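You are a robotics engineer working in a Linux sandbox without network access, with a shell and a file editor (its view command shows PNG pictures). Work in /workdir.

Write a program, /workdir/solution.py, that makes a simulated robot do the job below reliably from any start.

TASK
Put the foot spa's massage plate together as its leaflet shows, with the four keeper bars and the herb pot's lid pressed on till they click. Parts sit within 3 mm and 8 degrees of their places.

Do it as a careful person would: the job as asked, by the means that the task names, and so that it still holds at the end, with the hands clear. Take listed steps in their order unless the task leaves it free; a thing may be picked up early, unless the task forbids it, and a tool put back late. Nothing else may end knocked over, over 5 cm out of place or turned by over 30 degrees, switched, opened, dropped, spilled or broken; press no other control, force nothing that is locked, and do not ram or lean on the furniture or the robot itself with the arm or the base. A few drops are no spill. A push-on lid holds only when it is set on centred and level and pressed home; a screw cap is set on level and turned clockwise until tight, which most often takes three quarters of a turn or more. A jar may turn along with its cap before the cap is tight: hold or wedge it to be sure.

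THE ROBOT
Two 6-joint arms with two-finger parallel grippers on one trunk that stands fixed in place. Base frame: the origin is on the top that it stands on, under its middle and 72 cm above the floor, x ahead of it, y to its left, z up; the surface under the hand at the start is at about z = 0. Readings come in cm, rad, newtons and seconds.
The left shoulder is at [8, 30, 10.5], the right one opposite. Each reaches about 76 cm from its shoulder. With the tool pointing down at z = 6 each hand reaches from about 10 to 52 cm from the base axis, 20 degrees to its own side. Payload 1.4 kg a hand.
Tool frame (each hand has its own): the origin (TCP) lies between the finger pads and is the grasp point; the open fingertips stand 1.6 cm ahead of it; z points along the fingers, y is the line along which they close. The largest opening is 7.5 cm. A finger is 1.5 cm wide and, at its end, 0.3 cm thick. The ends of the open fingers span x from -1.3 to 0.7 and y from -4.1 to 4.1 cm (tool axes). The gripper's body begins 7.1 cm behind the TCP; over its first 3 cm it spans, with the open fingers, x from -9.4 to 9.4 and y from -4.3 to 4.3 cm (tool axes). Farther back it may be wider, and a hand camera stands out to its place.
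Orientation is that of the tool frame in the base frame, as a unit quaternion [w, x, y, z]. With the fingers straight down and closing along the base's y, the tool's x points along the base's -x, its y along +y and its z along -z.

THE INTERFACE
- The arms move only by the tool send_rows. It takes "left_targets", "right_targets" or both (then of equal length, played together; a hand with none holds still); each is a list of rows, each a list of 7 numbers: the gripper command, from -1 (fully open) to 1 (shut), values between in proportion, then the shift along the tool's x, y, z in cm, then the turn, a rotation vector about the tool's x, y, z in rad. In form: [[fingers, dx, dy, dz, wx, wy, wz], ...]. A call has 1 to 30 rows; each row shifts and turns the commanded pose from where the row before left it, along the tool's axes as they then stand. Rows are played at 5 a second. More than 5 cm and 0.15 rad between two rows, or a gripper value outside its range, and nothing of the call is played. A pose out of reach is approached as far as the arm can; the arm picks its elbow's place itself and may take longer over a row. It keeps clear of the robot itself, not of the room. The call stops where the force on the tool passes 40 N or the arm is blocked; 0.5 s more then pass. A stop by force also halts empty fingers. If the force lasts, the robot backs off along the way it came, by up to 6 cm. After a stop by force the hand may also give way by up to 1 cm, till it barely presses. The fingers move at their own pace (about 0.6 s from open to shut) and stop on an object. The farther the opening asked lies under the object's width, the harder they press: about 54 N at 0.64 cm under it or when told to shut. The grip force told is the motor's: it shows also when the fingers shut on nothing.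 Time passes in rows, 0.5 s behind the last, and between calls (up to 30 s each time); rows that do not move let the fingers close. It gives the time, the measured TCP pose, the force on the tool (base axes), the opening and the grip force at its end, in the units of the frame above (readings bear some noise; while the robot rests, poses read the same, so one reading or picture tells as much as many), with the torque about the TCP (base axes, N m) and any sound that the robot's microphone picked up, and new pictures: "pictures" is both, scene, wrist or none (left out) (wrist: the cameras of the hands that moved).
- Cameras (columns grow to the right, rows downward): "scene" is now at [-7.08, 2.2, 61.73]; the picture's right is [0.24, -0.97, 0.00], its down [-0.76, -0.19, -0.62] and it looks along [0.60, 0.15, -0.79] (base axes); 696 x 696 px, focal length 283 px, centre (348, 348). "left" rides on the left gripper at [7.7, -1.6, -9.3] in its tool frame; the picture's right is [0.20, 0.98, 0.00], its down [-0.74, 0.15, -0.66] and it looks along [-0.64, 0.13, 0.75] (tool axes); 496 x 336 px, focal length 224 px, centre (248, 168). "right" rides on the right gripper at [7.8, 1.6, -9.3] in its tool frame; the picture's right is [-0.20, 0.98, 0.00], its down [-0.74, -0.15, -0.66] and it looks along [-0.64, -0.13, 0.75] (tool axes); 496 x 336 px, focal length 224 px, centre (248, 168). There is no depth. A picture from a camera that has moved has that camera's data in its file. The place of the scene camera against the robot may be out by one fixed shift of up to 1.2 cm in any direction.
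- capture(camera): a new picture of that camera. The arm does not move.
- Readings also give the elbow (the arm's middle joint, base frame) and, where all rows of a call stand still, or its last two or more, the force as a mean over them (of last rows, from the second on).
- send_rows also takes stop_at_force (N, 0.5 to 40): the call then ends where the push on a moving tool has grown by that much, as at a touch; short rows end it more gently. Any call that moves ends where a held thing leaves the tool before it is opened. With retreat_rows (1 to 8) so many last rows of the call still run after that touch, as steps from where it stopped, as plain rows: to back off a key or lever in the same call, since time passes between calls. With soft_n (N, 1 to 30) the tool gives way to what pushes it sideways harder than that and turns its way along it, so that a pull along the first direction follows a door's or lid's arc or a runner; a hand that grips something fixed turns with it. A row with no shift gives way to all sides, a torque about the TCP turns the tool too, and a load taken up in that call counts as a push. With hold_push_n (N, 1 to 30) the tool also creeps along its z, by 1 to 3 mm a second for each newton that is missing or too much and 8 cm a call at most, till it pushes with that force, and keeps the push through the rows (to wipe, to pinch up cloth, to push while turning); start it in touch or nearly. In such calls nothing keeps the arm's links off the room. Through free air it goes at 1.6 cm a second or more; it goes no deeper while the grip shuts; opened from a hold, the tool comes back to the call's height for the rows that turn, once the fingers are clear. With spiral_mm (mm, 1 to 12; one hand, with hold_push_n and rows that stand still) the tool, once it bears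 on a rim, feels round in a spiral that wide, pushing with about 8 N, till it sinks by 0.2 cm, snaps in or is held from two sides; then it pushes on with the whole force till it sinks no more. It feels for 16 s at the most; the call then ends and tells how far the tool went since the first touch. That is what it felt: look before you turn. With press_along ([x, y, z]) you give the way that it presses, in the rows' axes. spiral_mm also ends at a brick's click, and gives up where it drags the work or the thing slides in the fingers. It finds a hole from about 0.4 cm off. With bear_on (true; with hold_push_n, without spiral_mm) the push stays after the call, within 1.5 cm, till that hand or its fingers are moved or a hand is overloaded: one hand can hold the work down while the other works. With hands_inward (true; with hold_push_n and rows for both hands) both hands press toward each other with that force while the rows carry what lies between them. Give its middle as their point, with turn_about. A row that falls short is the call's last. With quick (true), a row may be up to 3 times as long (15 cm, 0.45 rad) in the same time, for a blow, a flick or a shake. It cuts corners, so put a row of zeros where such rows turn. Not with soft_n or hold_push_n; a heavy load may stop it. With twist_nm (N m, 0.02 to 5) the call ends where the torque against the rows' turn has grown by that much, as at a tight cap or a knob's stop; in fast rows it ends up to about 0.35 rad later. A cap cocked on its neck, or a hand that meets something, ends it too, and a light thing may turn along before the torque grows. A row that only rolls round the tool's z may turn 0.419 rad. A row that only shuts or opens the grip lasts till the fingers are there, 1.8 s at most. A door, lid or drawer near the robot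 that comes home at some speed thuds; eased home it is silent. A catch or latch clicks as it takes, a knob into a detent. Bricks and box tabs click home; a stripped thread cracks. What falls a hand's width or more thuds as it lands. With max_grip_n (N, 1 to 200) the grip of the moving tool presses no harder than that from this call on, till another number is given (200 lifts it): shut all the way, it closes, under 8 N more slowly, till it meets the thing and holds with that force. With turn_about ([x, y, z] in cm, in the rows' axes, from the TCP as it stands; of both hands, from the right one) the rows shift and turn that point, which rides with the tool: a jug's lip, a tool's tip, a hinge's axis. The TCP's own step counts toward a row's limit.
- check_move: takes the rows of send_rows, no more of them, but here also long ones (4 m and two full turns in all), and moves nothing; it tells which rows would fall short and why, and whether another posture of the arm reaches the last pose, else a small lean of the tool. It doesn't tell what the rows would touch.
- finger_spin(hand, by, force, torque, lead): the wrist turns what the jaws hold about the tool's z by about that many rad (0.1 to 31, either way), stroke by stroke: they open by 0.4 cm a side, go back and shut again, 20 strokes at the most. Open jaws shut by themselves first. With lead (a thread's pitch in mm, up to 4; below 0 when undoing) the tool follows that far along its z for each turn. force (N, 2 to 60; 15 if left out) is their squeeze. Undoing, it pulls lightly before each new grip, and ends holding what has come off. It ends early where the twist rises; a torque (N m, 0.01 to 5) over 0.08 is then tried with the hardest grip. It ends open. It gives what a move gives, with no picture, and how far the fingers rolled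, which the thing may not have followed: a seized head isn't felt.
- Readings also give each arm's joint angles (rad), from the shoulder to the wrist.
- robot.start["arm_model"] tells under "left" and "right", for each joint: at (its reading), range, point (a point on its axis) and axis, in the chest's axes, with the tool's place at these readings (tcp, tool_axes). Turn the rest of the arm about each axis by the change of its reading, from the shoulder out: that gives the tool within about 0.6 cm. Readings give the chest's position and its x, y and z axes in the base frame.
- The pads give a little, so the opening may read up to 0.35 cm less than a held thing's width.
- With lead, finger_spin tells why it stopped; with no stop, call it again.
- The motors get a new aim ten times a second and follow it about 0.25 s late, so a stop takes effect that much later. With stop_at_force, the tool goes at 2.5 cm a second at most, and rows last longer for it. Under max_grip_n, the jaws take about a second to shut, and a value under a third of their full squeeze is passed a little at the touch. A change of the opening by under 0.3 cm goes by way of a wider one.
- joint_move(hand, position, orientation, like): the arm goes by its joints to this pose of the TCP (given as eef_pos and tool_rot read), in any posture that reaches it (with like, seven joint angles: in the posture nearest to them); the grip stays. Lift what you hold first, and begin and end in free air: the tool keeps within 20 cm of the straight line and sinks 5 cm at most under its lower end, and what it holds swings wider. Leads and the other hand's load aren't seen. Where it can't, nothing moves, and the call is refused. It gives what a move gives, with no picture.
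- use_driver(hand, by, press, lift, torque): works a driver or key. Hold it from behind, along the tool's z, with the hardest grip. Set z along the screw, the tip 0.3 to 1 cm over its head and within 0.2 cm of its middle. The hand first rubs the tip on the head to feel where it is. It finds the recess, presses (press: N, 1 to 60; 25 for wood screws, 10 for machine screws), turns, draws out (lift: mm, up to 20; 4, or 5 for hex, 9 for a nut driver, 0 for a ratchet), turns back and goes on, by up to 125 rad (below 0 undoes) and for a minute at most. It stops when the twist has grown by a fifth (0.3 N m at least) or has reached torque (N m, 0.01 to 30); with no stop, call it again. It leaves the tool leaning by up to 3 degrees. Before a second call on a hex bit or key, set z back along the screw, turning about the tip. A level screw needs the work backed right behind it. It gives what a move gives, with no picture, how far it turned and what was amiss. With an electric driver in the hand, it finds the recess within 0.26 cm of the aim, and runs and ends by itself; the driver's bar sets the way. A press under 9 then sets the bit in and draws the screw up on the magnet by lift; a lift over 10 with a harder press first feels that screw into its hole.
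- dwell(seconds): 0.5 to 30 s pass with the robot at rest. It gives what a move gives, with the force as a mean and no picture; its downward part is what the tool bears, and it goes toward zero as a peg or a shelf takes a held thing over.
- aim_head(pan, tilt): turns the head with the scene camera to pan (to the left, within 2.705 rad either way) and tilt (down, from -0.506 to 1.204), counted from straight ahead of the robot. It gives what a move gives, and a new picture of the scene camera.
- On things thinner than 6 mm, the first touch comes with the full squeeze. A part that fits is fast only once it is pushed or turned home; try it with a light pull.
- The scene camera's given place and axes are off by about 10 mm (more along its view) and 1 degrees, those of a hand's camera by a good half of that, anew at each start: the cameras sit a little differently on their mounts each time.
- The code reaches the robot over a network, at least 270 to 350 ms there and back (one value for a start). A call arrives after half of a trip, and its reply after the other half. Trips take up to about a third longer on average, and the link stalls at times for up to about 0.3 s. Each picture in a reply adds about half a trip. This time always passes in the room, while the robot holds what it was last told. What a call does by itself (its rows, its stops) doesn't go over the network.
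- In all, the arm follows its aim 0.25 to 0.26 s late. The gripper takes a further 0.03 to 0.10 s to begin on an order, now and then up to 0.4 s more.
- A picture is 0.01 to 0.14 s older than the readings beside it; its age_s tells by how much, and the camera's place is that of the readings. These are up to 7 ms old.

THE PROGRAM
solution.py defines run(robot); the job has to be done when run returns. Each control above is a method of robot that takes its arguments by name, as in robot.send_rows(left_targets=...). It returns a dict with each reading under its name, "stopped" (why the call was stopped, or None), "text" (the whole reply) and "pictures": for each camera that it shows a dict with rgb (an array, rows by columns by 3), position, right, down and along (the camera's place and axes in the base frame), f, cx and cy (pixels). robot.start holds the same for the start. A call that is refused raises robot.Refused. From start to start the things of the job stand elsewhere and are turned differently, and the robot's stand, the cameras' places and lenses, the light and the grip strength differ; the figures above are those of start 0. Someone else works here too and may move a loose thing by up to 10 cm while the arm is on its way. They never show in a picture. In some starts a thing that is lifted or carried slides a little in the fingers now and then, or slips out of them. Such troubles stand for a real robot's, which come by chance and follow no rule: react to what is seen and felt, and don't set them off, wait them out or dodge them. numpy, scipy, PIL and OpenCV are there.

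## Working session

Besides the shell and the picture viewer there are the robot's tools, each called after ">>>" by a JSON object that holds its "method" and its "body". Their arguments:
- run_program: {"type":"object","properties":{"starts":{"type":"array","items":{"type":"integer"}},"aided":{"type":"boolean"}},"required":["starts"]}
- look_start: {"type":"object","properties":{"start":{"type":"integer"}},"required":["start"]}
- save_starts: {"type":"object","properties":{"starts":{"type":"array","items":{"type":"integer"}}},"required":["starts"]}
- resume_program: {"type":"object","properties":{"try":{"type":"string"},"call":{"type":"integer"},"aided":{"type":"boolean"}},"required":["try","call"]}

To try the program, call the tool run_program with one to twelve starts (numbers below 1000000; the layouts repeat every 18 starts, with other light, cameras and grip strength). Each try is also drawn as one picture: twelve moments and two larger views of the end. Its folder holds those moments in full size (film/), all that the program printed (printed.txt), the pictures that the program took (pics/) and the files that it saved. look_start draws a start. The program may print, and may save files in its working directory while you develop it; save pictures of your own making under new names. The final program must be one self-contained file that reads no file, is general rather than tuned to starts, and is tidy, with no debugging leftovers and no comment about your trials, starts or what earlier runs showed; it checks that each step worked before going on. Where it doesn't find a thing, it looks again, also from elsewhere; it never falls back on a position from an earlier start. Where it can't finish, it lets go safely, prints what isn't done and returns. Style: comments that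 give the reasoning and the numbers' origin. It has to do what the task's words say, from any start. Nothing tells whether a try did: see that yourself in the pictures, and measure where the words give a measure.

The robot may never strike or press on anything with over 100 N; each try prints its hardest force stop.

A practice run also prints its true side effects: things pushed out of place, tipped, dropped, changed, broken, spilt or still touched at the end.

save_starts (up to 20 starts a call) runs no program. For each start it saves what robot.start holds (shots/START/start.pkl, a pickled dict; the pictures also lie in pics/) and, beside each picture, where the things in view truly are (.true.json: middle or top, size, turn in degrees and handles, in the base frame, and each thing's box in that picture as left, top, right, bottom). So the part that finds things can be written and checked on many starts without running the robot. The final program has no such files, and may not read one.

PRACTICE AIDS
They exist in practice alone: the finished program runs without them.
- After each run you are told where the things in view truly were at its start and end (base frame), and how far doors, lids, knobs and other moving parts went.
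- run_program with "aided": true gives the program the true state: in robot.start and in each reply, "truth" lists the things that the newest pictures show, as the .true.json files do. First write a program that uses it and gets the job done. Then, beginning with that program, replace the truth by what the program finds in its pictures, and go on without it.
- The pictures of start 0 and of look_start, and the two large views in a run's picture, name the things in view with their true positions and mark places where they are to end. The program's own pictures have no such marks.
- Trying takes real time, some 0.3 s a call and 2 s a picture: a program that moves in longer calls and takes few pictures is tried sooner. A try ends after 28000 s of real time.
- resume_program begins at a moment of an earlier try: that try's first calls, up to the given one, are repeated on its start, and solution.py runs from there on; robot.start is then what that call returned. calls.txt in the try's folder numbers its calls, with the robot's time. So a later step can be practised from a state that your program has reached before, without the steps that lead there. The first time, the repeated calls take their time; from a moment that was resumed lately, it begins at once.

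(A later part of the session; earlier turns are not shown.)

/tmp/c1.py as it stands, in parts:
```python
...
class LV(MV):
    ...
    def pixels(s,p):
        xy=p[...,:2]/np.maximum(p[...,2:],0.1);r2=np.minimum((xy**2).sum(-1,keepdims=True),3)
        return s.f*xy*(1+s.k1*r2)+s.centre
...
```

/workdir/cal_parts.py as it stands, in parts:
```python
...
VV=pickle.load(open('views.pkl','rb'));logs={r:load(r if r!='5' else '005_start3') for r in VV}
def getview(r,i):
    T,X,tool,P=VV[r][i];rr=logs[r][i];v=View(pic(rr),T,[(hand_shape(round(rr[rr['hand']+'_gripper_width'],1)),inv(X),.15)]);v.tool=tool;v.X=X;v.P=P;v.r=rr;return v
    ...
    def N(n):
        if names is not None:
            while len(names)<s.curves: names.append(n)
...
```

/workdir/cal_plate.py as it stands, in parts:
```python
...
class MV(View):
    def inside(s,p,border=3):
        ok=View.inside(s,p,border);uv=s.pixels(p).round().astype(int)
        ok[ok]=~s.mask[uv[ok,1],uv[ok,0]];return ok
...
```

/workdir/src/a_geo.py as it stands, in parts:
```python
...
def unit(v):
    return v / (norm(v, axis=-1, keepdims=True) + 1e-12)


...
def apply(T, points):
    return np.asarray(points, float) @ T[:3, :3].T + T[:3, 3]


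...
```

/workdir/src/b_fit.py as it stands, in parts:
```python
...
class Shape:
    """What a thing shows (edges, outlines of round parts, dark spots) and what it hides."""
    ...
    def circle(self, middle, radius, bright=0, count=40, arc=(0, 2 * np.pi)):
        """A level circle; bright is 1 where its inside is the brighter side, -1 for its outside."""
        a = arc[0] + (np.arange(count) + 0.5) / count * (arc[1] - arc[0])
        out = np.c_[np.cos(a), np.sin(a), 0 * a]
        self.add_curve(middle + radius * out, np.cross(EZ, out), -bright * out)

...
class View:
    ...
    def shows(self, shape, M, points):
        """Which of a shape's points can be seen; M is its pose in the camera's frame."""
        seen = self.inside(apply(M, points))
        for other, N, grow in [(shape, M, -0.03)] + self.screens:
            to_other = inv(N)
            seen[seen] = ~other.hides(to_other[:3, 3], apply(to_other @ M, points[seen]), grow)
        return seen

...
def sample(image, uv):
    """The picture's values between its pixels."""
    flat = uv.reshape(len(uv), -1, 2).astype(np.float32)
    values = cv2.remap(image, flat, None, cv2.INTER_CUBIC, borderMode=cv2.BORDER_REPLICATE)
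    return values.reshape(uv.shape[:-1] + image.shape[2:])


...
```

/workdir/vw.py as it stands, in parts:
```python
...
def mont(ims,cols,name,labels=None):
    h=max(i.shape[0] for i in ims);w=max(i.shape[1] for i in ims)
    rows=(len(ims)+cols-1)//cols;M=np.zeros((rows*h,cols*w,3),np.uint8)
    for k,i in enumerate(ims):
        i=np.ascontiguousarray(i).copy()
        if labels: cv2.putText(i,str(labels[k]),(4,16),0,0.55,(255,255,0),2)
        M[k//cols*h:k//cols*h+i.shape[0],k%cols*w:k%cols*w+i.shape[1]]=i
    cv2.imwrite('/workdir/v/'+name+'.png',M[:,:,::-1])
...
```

View /workdir/v/a.png

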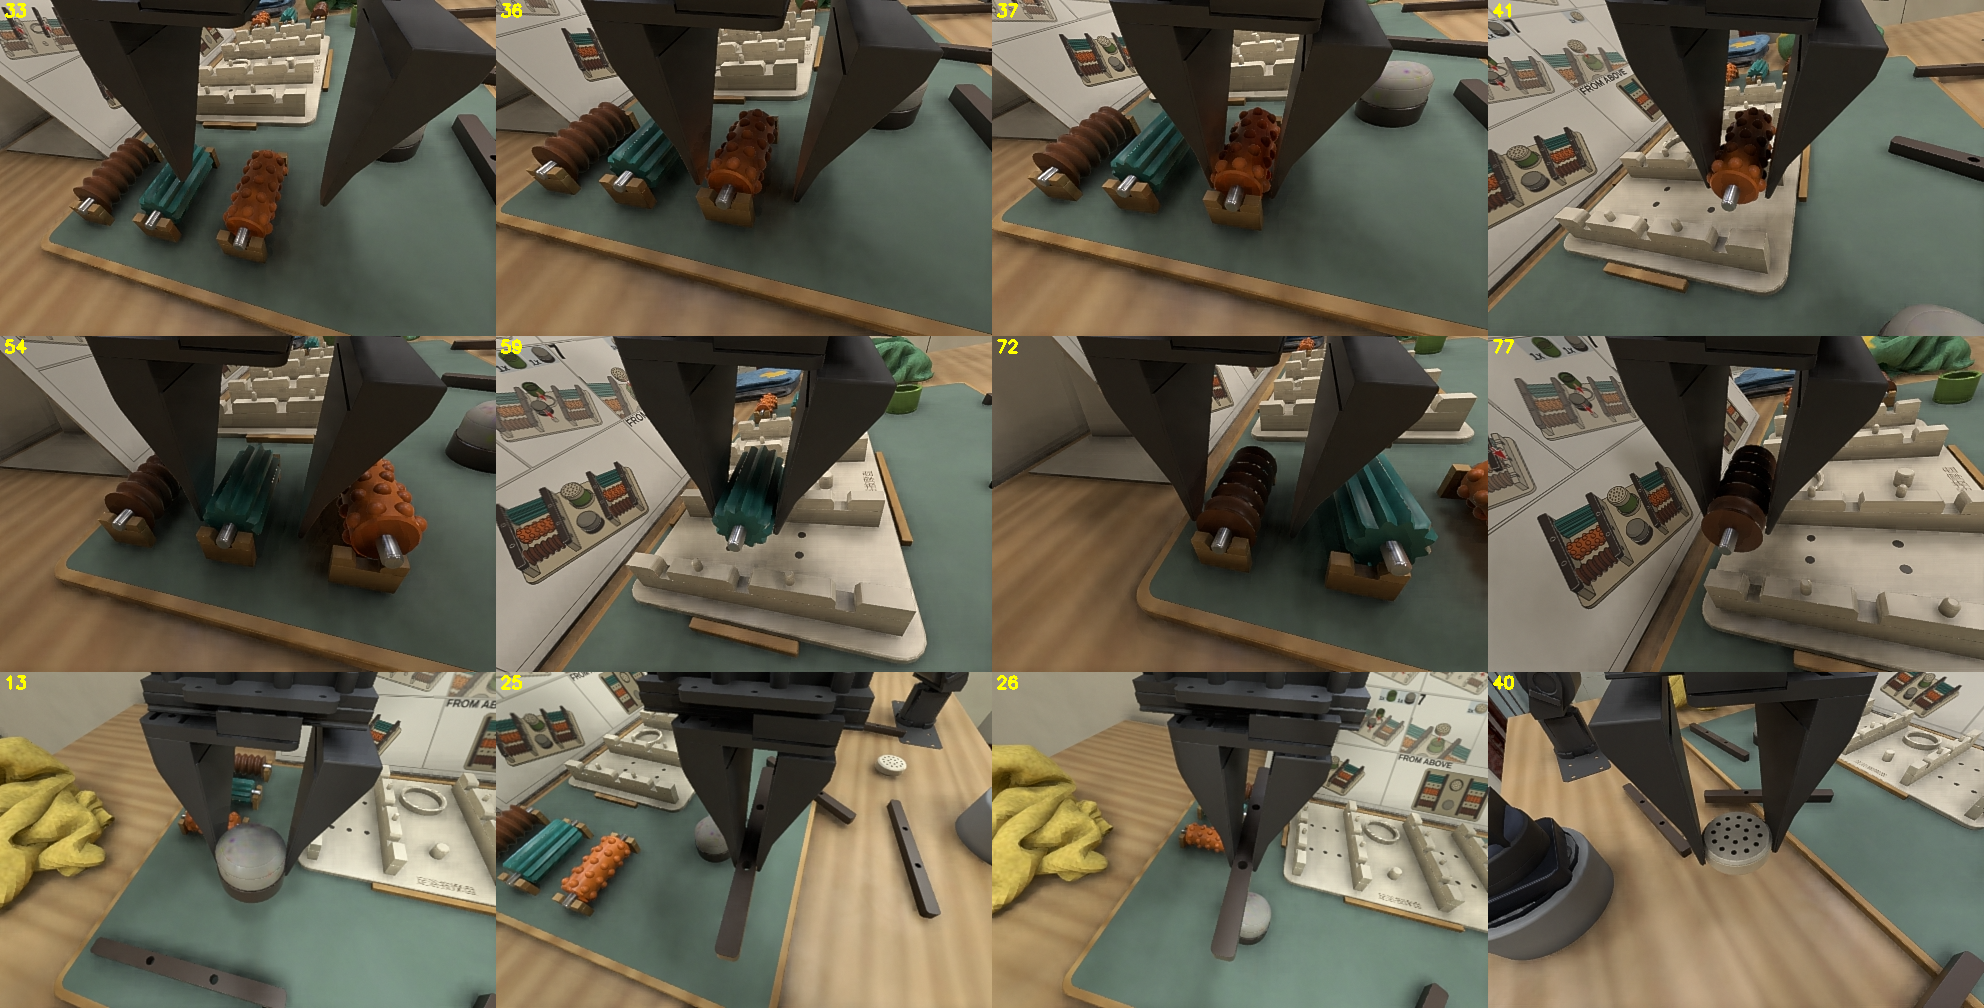

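```bash
cd /workdir; cat > t1.py <<'E'
from cal_parts import *
# median orthophoto of the board at given height, from many true views
def ortho(runs,x0,x1,y0,y1,z,s,maxd=30,axes=None):
    ys,xs=np.meshgrid(np.arange(y1,y0,-1/s),np.arange(x1,x0,-1/s));acc=[]
    for r in runs:
        for i,(T,X,tool,P) in VV[r].items():
            if logs[r][i]['tag'] not in('plate','roller'): continue
            c=apply(inv(T)@P,[(x0+x1)/2,(y0+y1)/2,z])
            if not(4<c[2]<maxd and abs(c[0])<c[2] and -.3*c[2]<c[1]<.7*c[2] or (4<c[2]<maxd and .5*c[2]<abs(c[0])<c[2] and abs(c[1])<.6*c[2])) and 0: continue
            v=getview(r,i);pts=apply(inv(T)@P,np.stack([xs,ys,0*xs+z],-1));ok=v.inside(pts.reshape(-1,3)).reshape(xs.shape)&(pts[...,2]<maxd)
            if ok.mean()<.05: continue
            im=sample(v.rgb,v.pixels(pts));ok&=im.mean(-1)>45
            acc.append(np.where(ok[...,None],im,np.nan).astype(np.float16))
            if len(acc)>45: break
    im=np.nan_to_num(np.nanmedian(np.array(acc,np.float32),axis=0)).clip(0,255).astype(np.uint8)
    for x in range(int(np.ceil(x0)),int(x1)+1):
        for y in range(int(np.ceil(y0)),int(y1)+1):
            cv2.circle(im,(int((y1-y)*s),int((x1-x)*s)),2 if x%5==0 and y%5==0 else 1,(255,0,0) if x%5==0 and y%5==0 else (255,255,0),-1)
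    return im
import warnings;warnings.simplefilter('ignore')
ims=[ortho(['009_start21'],-10,13,15,32,0,35),ortho(['009_start21'],-10,13,15,32,1.9,35),ortho(['009_start21'],-27,-4,15,32,0,35,40)]
mont(ims,3,'a')
E
python t1.py
```

```text
(no output)
```

View /workdir/v/a.png

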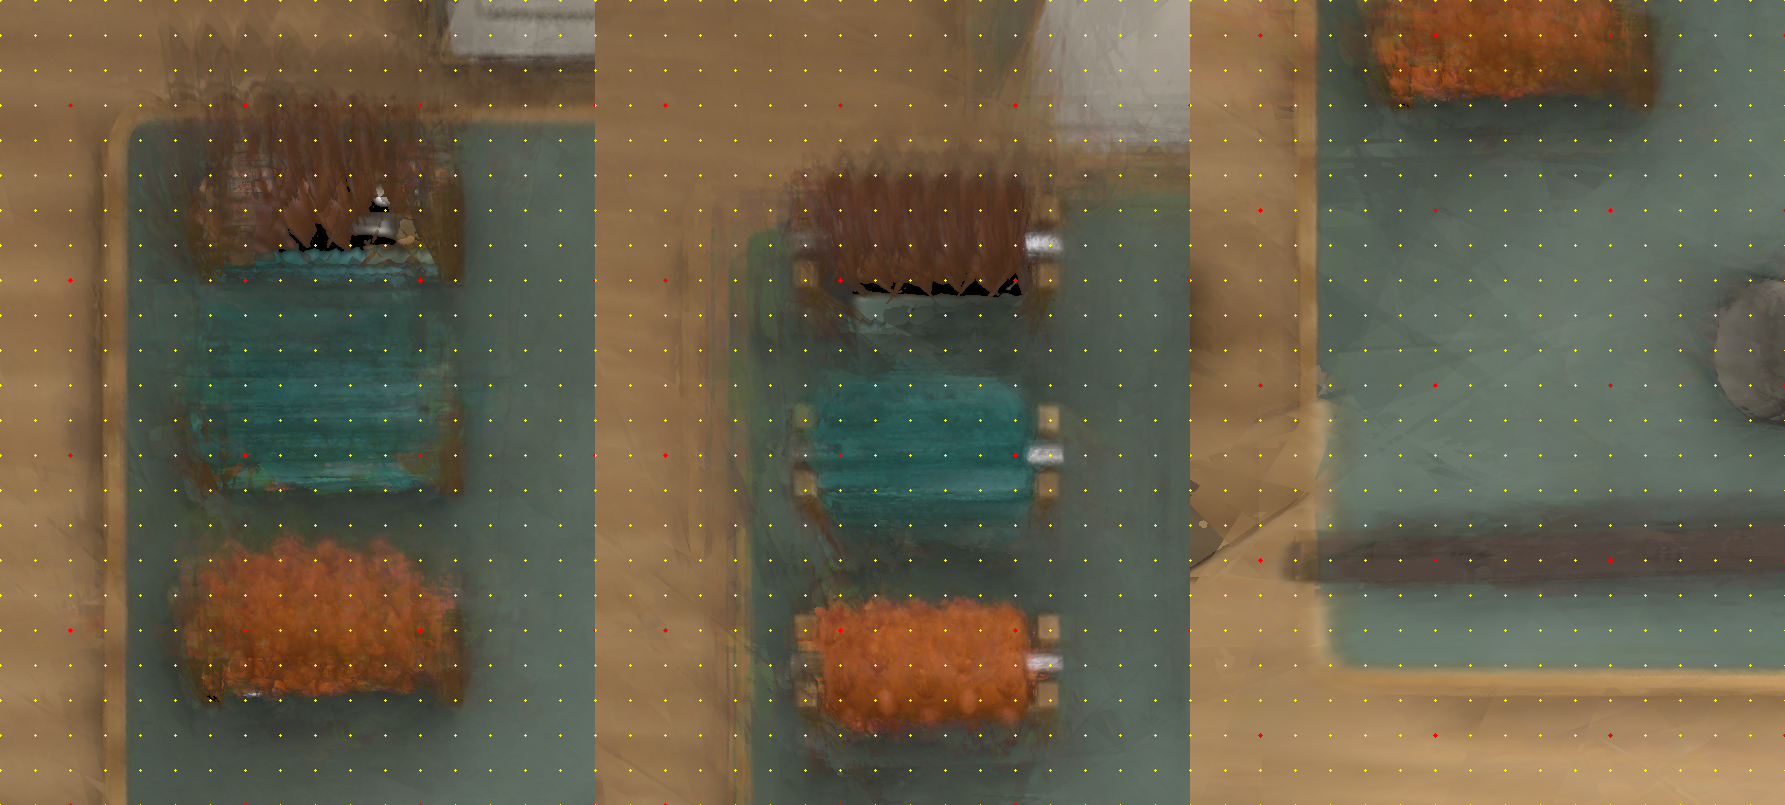

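```bash
cd /workdir; cat > t2.py <<'E'
from cal_parts import *
rng=np.random.default_rng(0)
def cyl(c,r,h,R=np.eye(3),n=200):
    a=rng.uniform(0,2*np.pi,n);N=np.c_[np.cos(a),np.sin(a),0*a];return c+(N*r+np.outer(rng.uniform(*h,n),EZ))@R.T,N@R.T
def flat(xs,ys,z,n=200): return np.c_[rng.uniform(*xs,n),rng.uniform(*ys,n),np.ones(n)*z],np.tile(EZ,(n,1))
def disc(c,r,n=100):
    a=rng.uniform(0,2*np.pi,n);q=r*np.sqrt(rng.uniform(0,1,n));return c+np.c_[q*np.cos(a),q*np.sin(a),0*a],np.tile(EZ,(n,1))
Rr=rot(EX*np.pi/2)
for r in ['009_start3','009_start21','009_start39','009_start12']:
  k12=r.endswith('12');P=np.array([40.3 if k12 else 45.3,-4,.9])
  def two(a,b): return tuple(np.vstack(x) for x in zip(a,b))
  S={'plate':flat((P[0]-7.3,P[0]-5.3),(P[1]-2.5,P[1]+2.5),1.4),'mat':flat((P[0]-14,P[0]-10),(P[1]-10,P[1]+10),.9),'wood':flat((P[0]-30,P[0]-25),(P[1]+5,P[1]+25),0),
   'brown':two(cyl(P+[6.1,22.5,1.7],1.3,(-2,2),Rr),cyl(P+[-5.9,-22.5,1.7],1.3,(-2,2),Rr)),'orange':two(cyl(P+[-5.9,22.5,1.7],1.3,(-2,2),Rr),cyl(P+[6.1,-22.5,1.7],1.3,(-2,2),Rr)),'teal':two(cyl(P+[0,22.5,1.7],1.3,(-2,2),Rr),cyl(P+[0,-22.5,1.7],1.3,(-2,2),Rr)),
   'pot':cyl(np.array((19.2,4.2,2.3) if k12 else (32,-23,2.3)),1.9,(-1,1)),'pum':disc(np.array((45.4,26.7,3.9) if k12 else (31.2,10.9,4.3)),1.2),'lid':disc(np.array((28.8,-24,2.5) if k12 else (12.1,-10.4,1.6)),1.6),
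   'bar':flat((26.3,26.7) if k12 else (25.3,25.7),(12,19),2.0),'cradle':flat((P[0]-7.1,P[0]-6.7),(P[1]+18.85,P[1]+19.25),2.8)}
  for h in ('left','right'):
    C={k:[] for k in S}
    for i in VV[r]:
        if logs[r][i]['hand']!=h or logs[r][i]['tag'] not in('plate','roller'): continue
        v=getview(r,i)
        for k,(p,n) in S.items():
            ok=((unit(v.T[:3,3]-p)*n).sum(1)>.55)&v.shows(Shape(),inv(v.T),p)&(norm(p-v.T[:3,3],axis=1)<35)
            if ok.any(): C[k].append(sample(v.smooth,v.pixels(apply(inv(v.T),p[ok])))[:,:3].reshape(-1,3))
    W=np.median(np.vstack(C['plate']),axis=0);print(r,h,W)
    s=''
    for k in C:
        if not C[k]: continue
        c=np.log(np.maximum(np.vstack(C[k]),0)/W+.03);f=np.c_[c[:,0]-c[:,1],c[:,2]-c[:,1],c.mean(1)];q=np.percentile(f,[16,50,84],axis=0)
        s+=f' {k} '+' '.join(f'{q[1,j]:.2f}±{(q[2,j]-q[0,j])/2:.2f}' for j in range(3))+';'
    print(s)
E
python t2.py
```

```text
009_start3 left [207.284 201.987 179.073]
 plate 0.00±0.01 0.00±0.01 0.03±0.10; mat -0.19±0.01 0.01±0.01 -0.48±0.12; wood 0.14±0.02 -0.20±0.05 -0.34±0.18; brown 0.37±0.06 -0.33±0.09 -1.52±0.37; orange 0.56±0.05 -0.71±0.21 -0.90±0.31; teal -0.66±0.16 0.04±0.03 -1.08±0.33; pot -0.28±0.01 -0.62±0.03 -1.18±0.10; pum -0.02±0.02 0.06±0.02 -0.19±0.12; lid -0.01±0.00 0.01±0.01 0.15±0.11; bar 0.09±0.04 -0.00±0.05 -1.01±0.34; cradle 0.17±0.04 -0.25±0.06 -0.50±0.19;
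009_start3 right [185.991 177.841 160.785]
 plate 0.00±0.00 -0.00±0.01 0.03±0.11; mat -0.19±0.01 0.01±0.01 -0.49±0.08; wood 0.14±0.02 -0.22±0.02 -0.29±0.12; brown 0.37±0.09 -0.29±0.16 -1.13±0.37; orange 0.54±0.05 -0.70±0.20 -0.86±0.38; teal -0.73±0.17 0.06±0.02 -0.90±0.27; pot -0.29±0.01 -0.64±0.03 -1.24±0.18; pum -0.03±0.02 0.06±0.02 -0.26±0.16; lid -0.01±0.01 0.01±0.01 0.16±0.13; bar 0.10±0.01 -0.01±0.01 -0.92±0.08; cradle 0.19±0.02 -0.29±0.02 -0.70±0.07;
009_start21 left [205.556 191.955 169.622]
 plate -0.00±0.01 -0.00±0.01 0.03±0.12; mat -0.19±0.01 0.01±0.01 -0.46±0.08; wood 0.13±0.01 -0.16±0.02 -0.32±0.15; brown 0.35±0.07 -0.33±0.11 -1.57±0.48; orange 0.55±0.06 -0.68±0.24 -0.95±0.39; teal -0.65±0.17 0.05±0.05 -1.11±0.38; pot -0.27±0.01 -0.63±0.03 -1.19±0.13; pum -0.02±0.02 0.07±0.02 -0.21±0.10; lid -0.00±0.01 0.00±0.01 -0.06±0.19; bar 0.06±0.04 0.04±0.06 -0.90±0.29; cradle 0.19±0.02 -0.24±0.05 -0.58±0.12;
009_start21 right [201.908 189.588 169.402]
 plate 0.00±0.01 -0.01±0.02 0.03±0.13; mat -0.18±0.01 -0.00±0.01 -0.46±0.11; wood 0.15±0.02 -0.22±0.03 -0.26±0.31; brown 0.38±0.07 -0.30±0.15 -1.15±0.34; orange 0.50±0.05 -0.56±0.19 -0.88±0.42; teal -0.70±0.17 0.05±0.02 -1.02±0.31; pot -0.28±0.01 -0.67±0.03 -1.36±0.17; pum -0.02±0.01 0.05±0.01 -0.16±0.08; lid -0.00±0.01 -0.00±0.01 0.13±0.11; bar 0.10±0.01 -0.02±0.02 -0.90±0.20; cradle 0.19±0.01 -0.31±0.02 -0.32±0.02;
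009_start39 left [213.549 202.401 176.93 ]
 plate -0.00±0.01 0.00±0.01 0.03±0.07; mat -0.19±0.01 0.01±0.01 -0.50±0.09; wood 0.12±0.02 -0.15±0.05 -0.23±0.14; brown 0.35±0.07 -0.30±0.11 -1.40±0.43; orange 0.54±0.05 -0.70±0.19 -0.82±0.31; teal -0.67±0.16 0.06±0.03 -0.98±0.29; pot -0.28±0.01 -0.60±0.02 -1.11±0.10; pum -0.02±0.02 0.06±0.03 -0.29±0.15; lid -0.01±0.03 0.02±0.04 0.16±0.12; bar 0.09±0.02 0.01±0.03 -0.96±0.19; cradle 0.18±0.02 -0.26±0.03 -0.50±0.13;
009_start39 right [202.277 191.01  169.91 ]
 plate -0.00±0.00 -0.00±0.01 0.03±0.09; mat -0.19±0.01 0.01±0.01 -0.43±0.08; wood 0.14±0.02 -0.20±0.05 -0.21±0.15; brown 0.38±0.06 -0.29±0.12 -1.10±0.27; orange 0.53±0.05 -0.64±0.19 -0.78±0.34; teal -0.72±0.18 0.07±0.01 -0.81±0.27; pot -0.29±0.01 -0.62±0.02 -1.22±0.23; pum -0.03±0.02 0.06±0.02 -0.14±0.07; lid -0.02±0.00 0.03±0.01 0.21±0.06; bar 0.10±0.01 -0.01±0.01 -0.89±0.03; cradle 0.18±0.01 -0.33±0.02 -0.35±0.02;
009_start12 left [229.394 218.201 194.116]
 plate 0.00±0.01 -0.00±0.01 0.03±0.08; mat -0.19±0.01 0.00±0.01 -0.47±0.09; wood 0.12±0.02 -0.14±0.04 -0.23±0.21; brown 0.35±0.06 -0.30±0.10 -1.60±0.45; orange 0.55±0.06 -0.68±0.21 -0.85±0.34; teal -0.64±0.15 0.05±0.03 -1.04±0.30; pot -0.27±0.02 -0.60±0.03 -1.30±0.17; pum -0.00±0.02 0.02±0.03 -0.65±0.13; lid -0.00±0.00 -0.01±0.01 0.03±0.11; bar 0.07±0.04 0.01±0.04 -0.96±0.23; cradle 0.18±0.05 -0.26±0.07 -0.53±0.19;
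009_start12 right [210.461 205.56  188.739]
 plate 0.00±0.00 -0.00±0.01 0.03±0.09; mat -0.19±0.01 0.01±0.01 -0.50±0.10; wood 0.14±0.02 -0.21±0.02 -0.36±0.13; brown 0.38±0.06 -0.29±0.10 -1.04±0.28; orange 0.51±0.07 -0.62±0.20 -0.79±0.40; teal -0.73±0.17 0.07±0.01 -0.81±0.30; pot -0.29±0.01 -0.61±0.03 -1.15±0.10; lid -0.01±0.01 0.01±0.02 0.12±0.18; bar 0.10±0.02 -0.02±0.01 -1.03±0.21; cradle 0.22±0.06 -0.29±0.06 -0.57±0.15;
```

```bash
cd /workdir; cat > t3.py <<'E'
from cal_parts import *
import copy,time
PALETTE = {  # log(r/g), log(b/g), log brightness; spreads
 'white':((0,0,-.1),(.04,.04,.45)),'mat':((-.19,.01,-.6),(.04,.04,.35)),'wood':((.17,-.26,-.5),(.06,.11,.4)),'black':((0,.08,-1.8),(.08,.08,.5)),
 'brown':((.37,-.31,-1.5),(.08,.12,.6)),'orange':((.54,-.68,-1.0),(.08,.2,.55)),'teal':((-.65,.05,-1.2),(.16,.06,.6)),'green':((-.28,-.62,-1.1),(.06,.1,.5)),'stone':((-.02,.06,-.35),(.04,.04,.3)),'bar':((.09,0,-1.05),(.04,.04,.35))}
def tints(v,W):
    c=np.log(v.smooth/W+.03);f=np.stack([c[...,0]-c[...,1],c[...,2]-c[...,1],c.mean(2)],-1).astype(np.float32)
    L={k:((1+(((f-np.float32(m))/np.float32(s))**2).sum(-1)/6)**-4.5/np.prod(s)) for k,(m,s) in PALETTE.items()};tot=sum(L.values())
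    return {k:L[k]/tot for k in L}
def white(v):
    p=np.c_[np.random.uniform(-7,7,300),np.random.uniform(-11,11,300),np.ones(300)*.5];p=p[v.shows(PLATE,inv(v.T)@v.P,p)]
    return np.median(sample(v.smooth,v.pixels(apply(inv(v.T)@v.P,p)))[:,0],axis=0)
if __name__=='__main__':
  ims=[]
  for r,idx in (('009_start21',(33,37,41,51,59,69,73,77)),('009_start12',(33,41,59,77))):
    W=white(getview(r,[i for i in VV[r] if logs[r][i]['tag']=='plate'][0]));print(W)
    for i in idx:
        v=getview(r,i);t=tints(v,W)
        ims.append((255*np.clip(np.stack([t['orange']+.6*t['brown'],t['teal']+.5*t['orange']+t['green'],t['teal']+.6*t['brown']],-1),0,1)).astype(np.uint8)[::-1,::-1])
  mont(ims,4,'a')
E
python t3.py
```

```text
207.98157
244.56561
```

View /workdir/v/a.png

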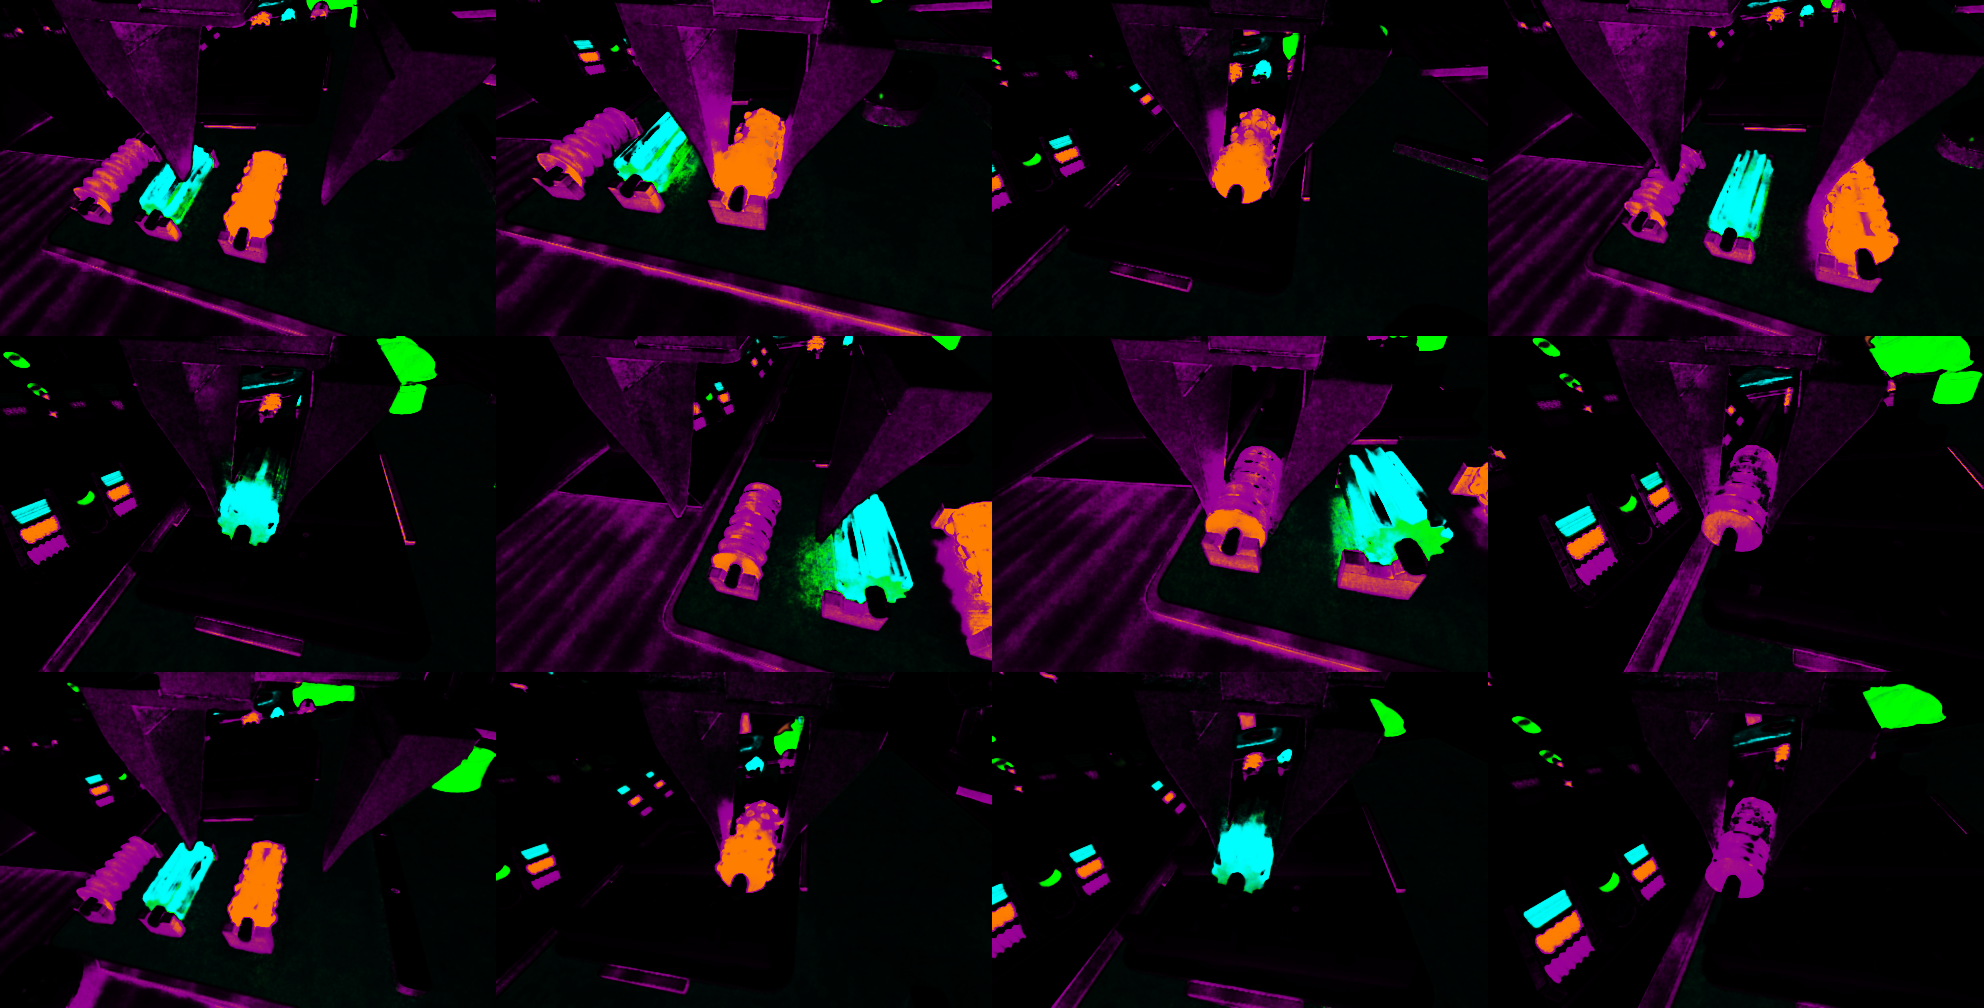

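```bash
cd /workdir; cat > t4.py <<'E'
from cal_parts import *
import copy,time
FIL={'brown':(-.55,0,1),'orange':(-.45,0,1),'teal':(1,-.55,0)}
def through(v,f):
    w=copy.copy(v);w.__dict__.pop('maps',None);w.grey=np.maximum(v.smooth@np.float32(f),0)*2.5;w.smooth=np.repeat(w.grey[...,None],3,2);w.rgb=np.clip(w.smooth,0,255);return w
if __name__=='__main__':
  ims=[]
  for r,idx in (('009_start21',(33,41,51,59,69,77)),('009_start12',(33,41,51,59,69,77))):
    for i,k in zip(idx,('orange','orange','teal','teal','brown','brown')):
        v=getview(r,i);w=through(v,FIL[k])
        for im in (v.rgb,w.rgb): ims.append(up((255*(im[::-1,::-1][85:275,175:315]/255)**.7).astype(np.uint8),1.75))
  mont(ims,8,'a')
E
python t4.py
```

```text
(no output)
```

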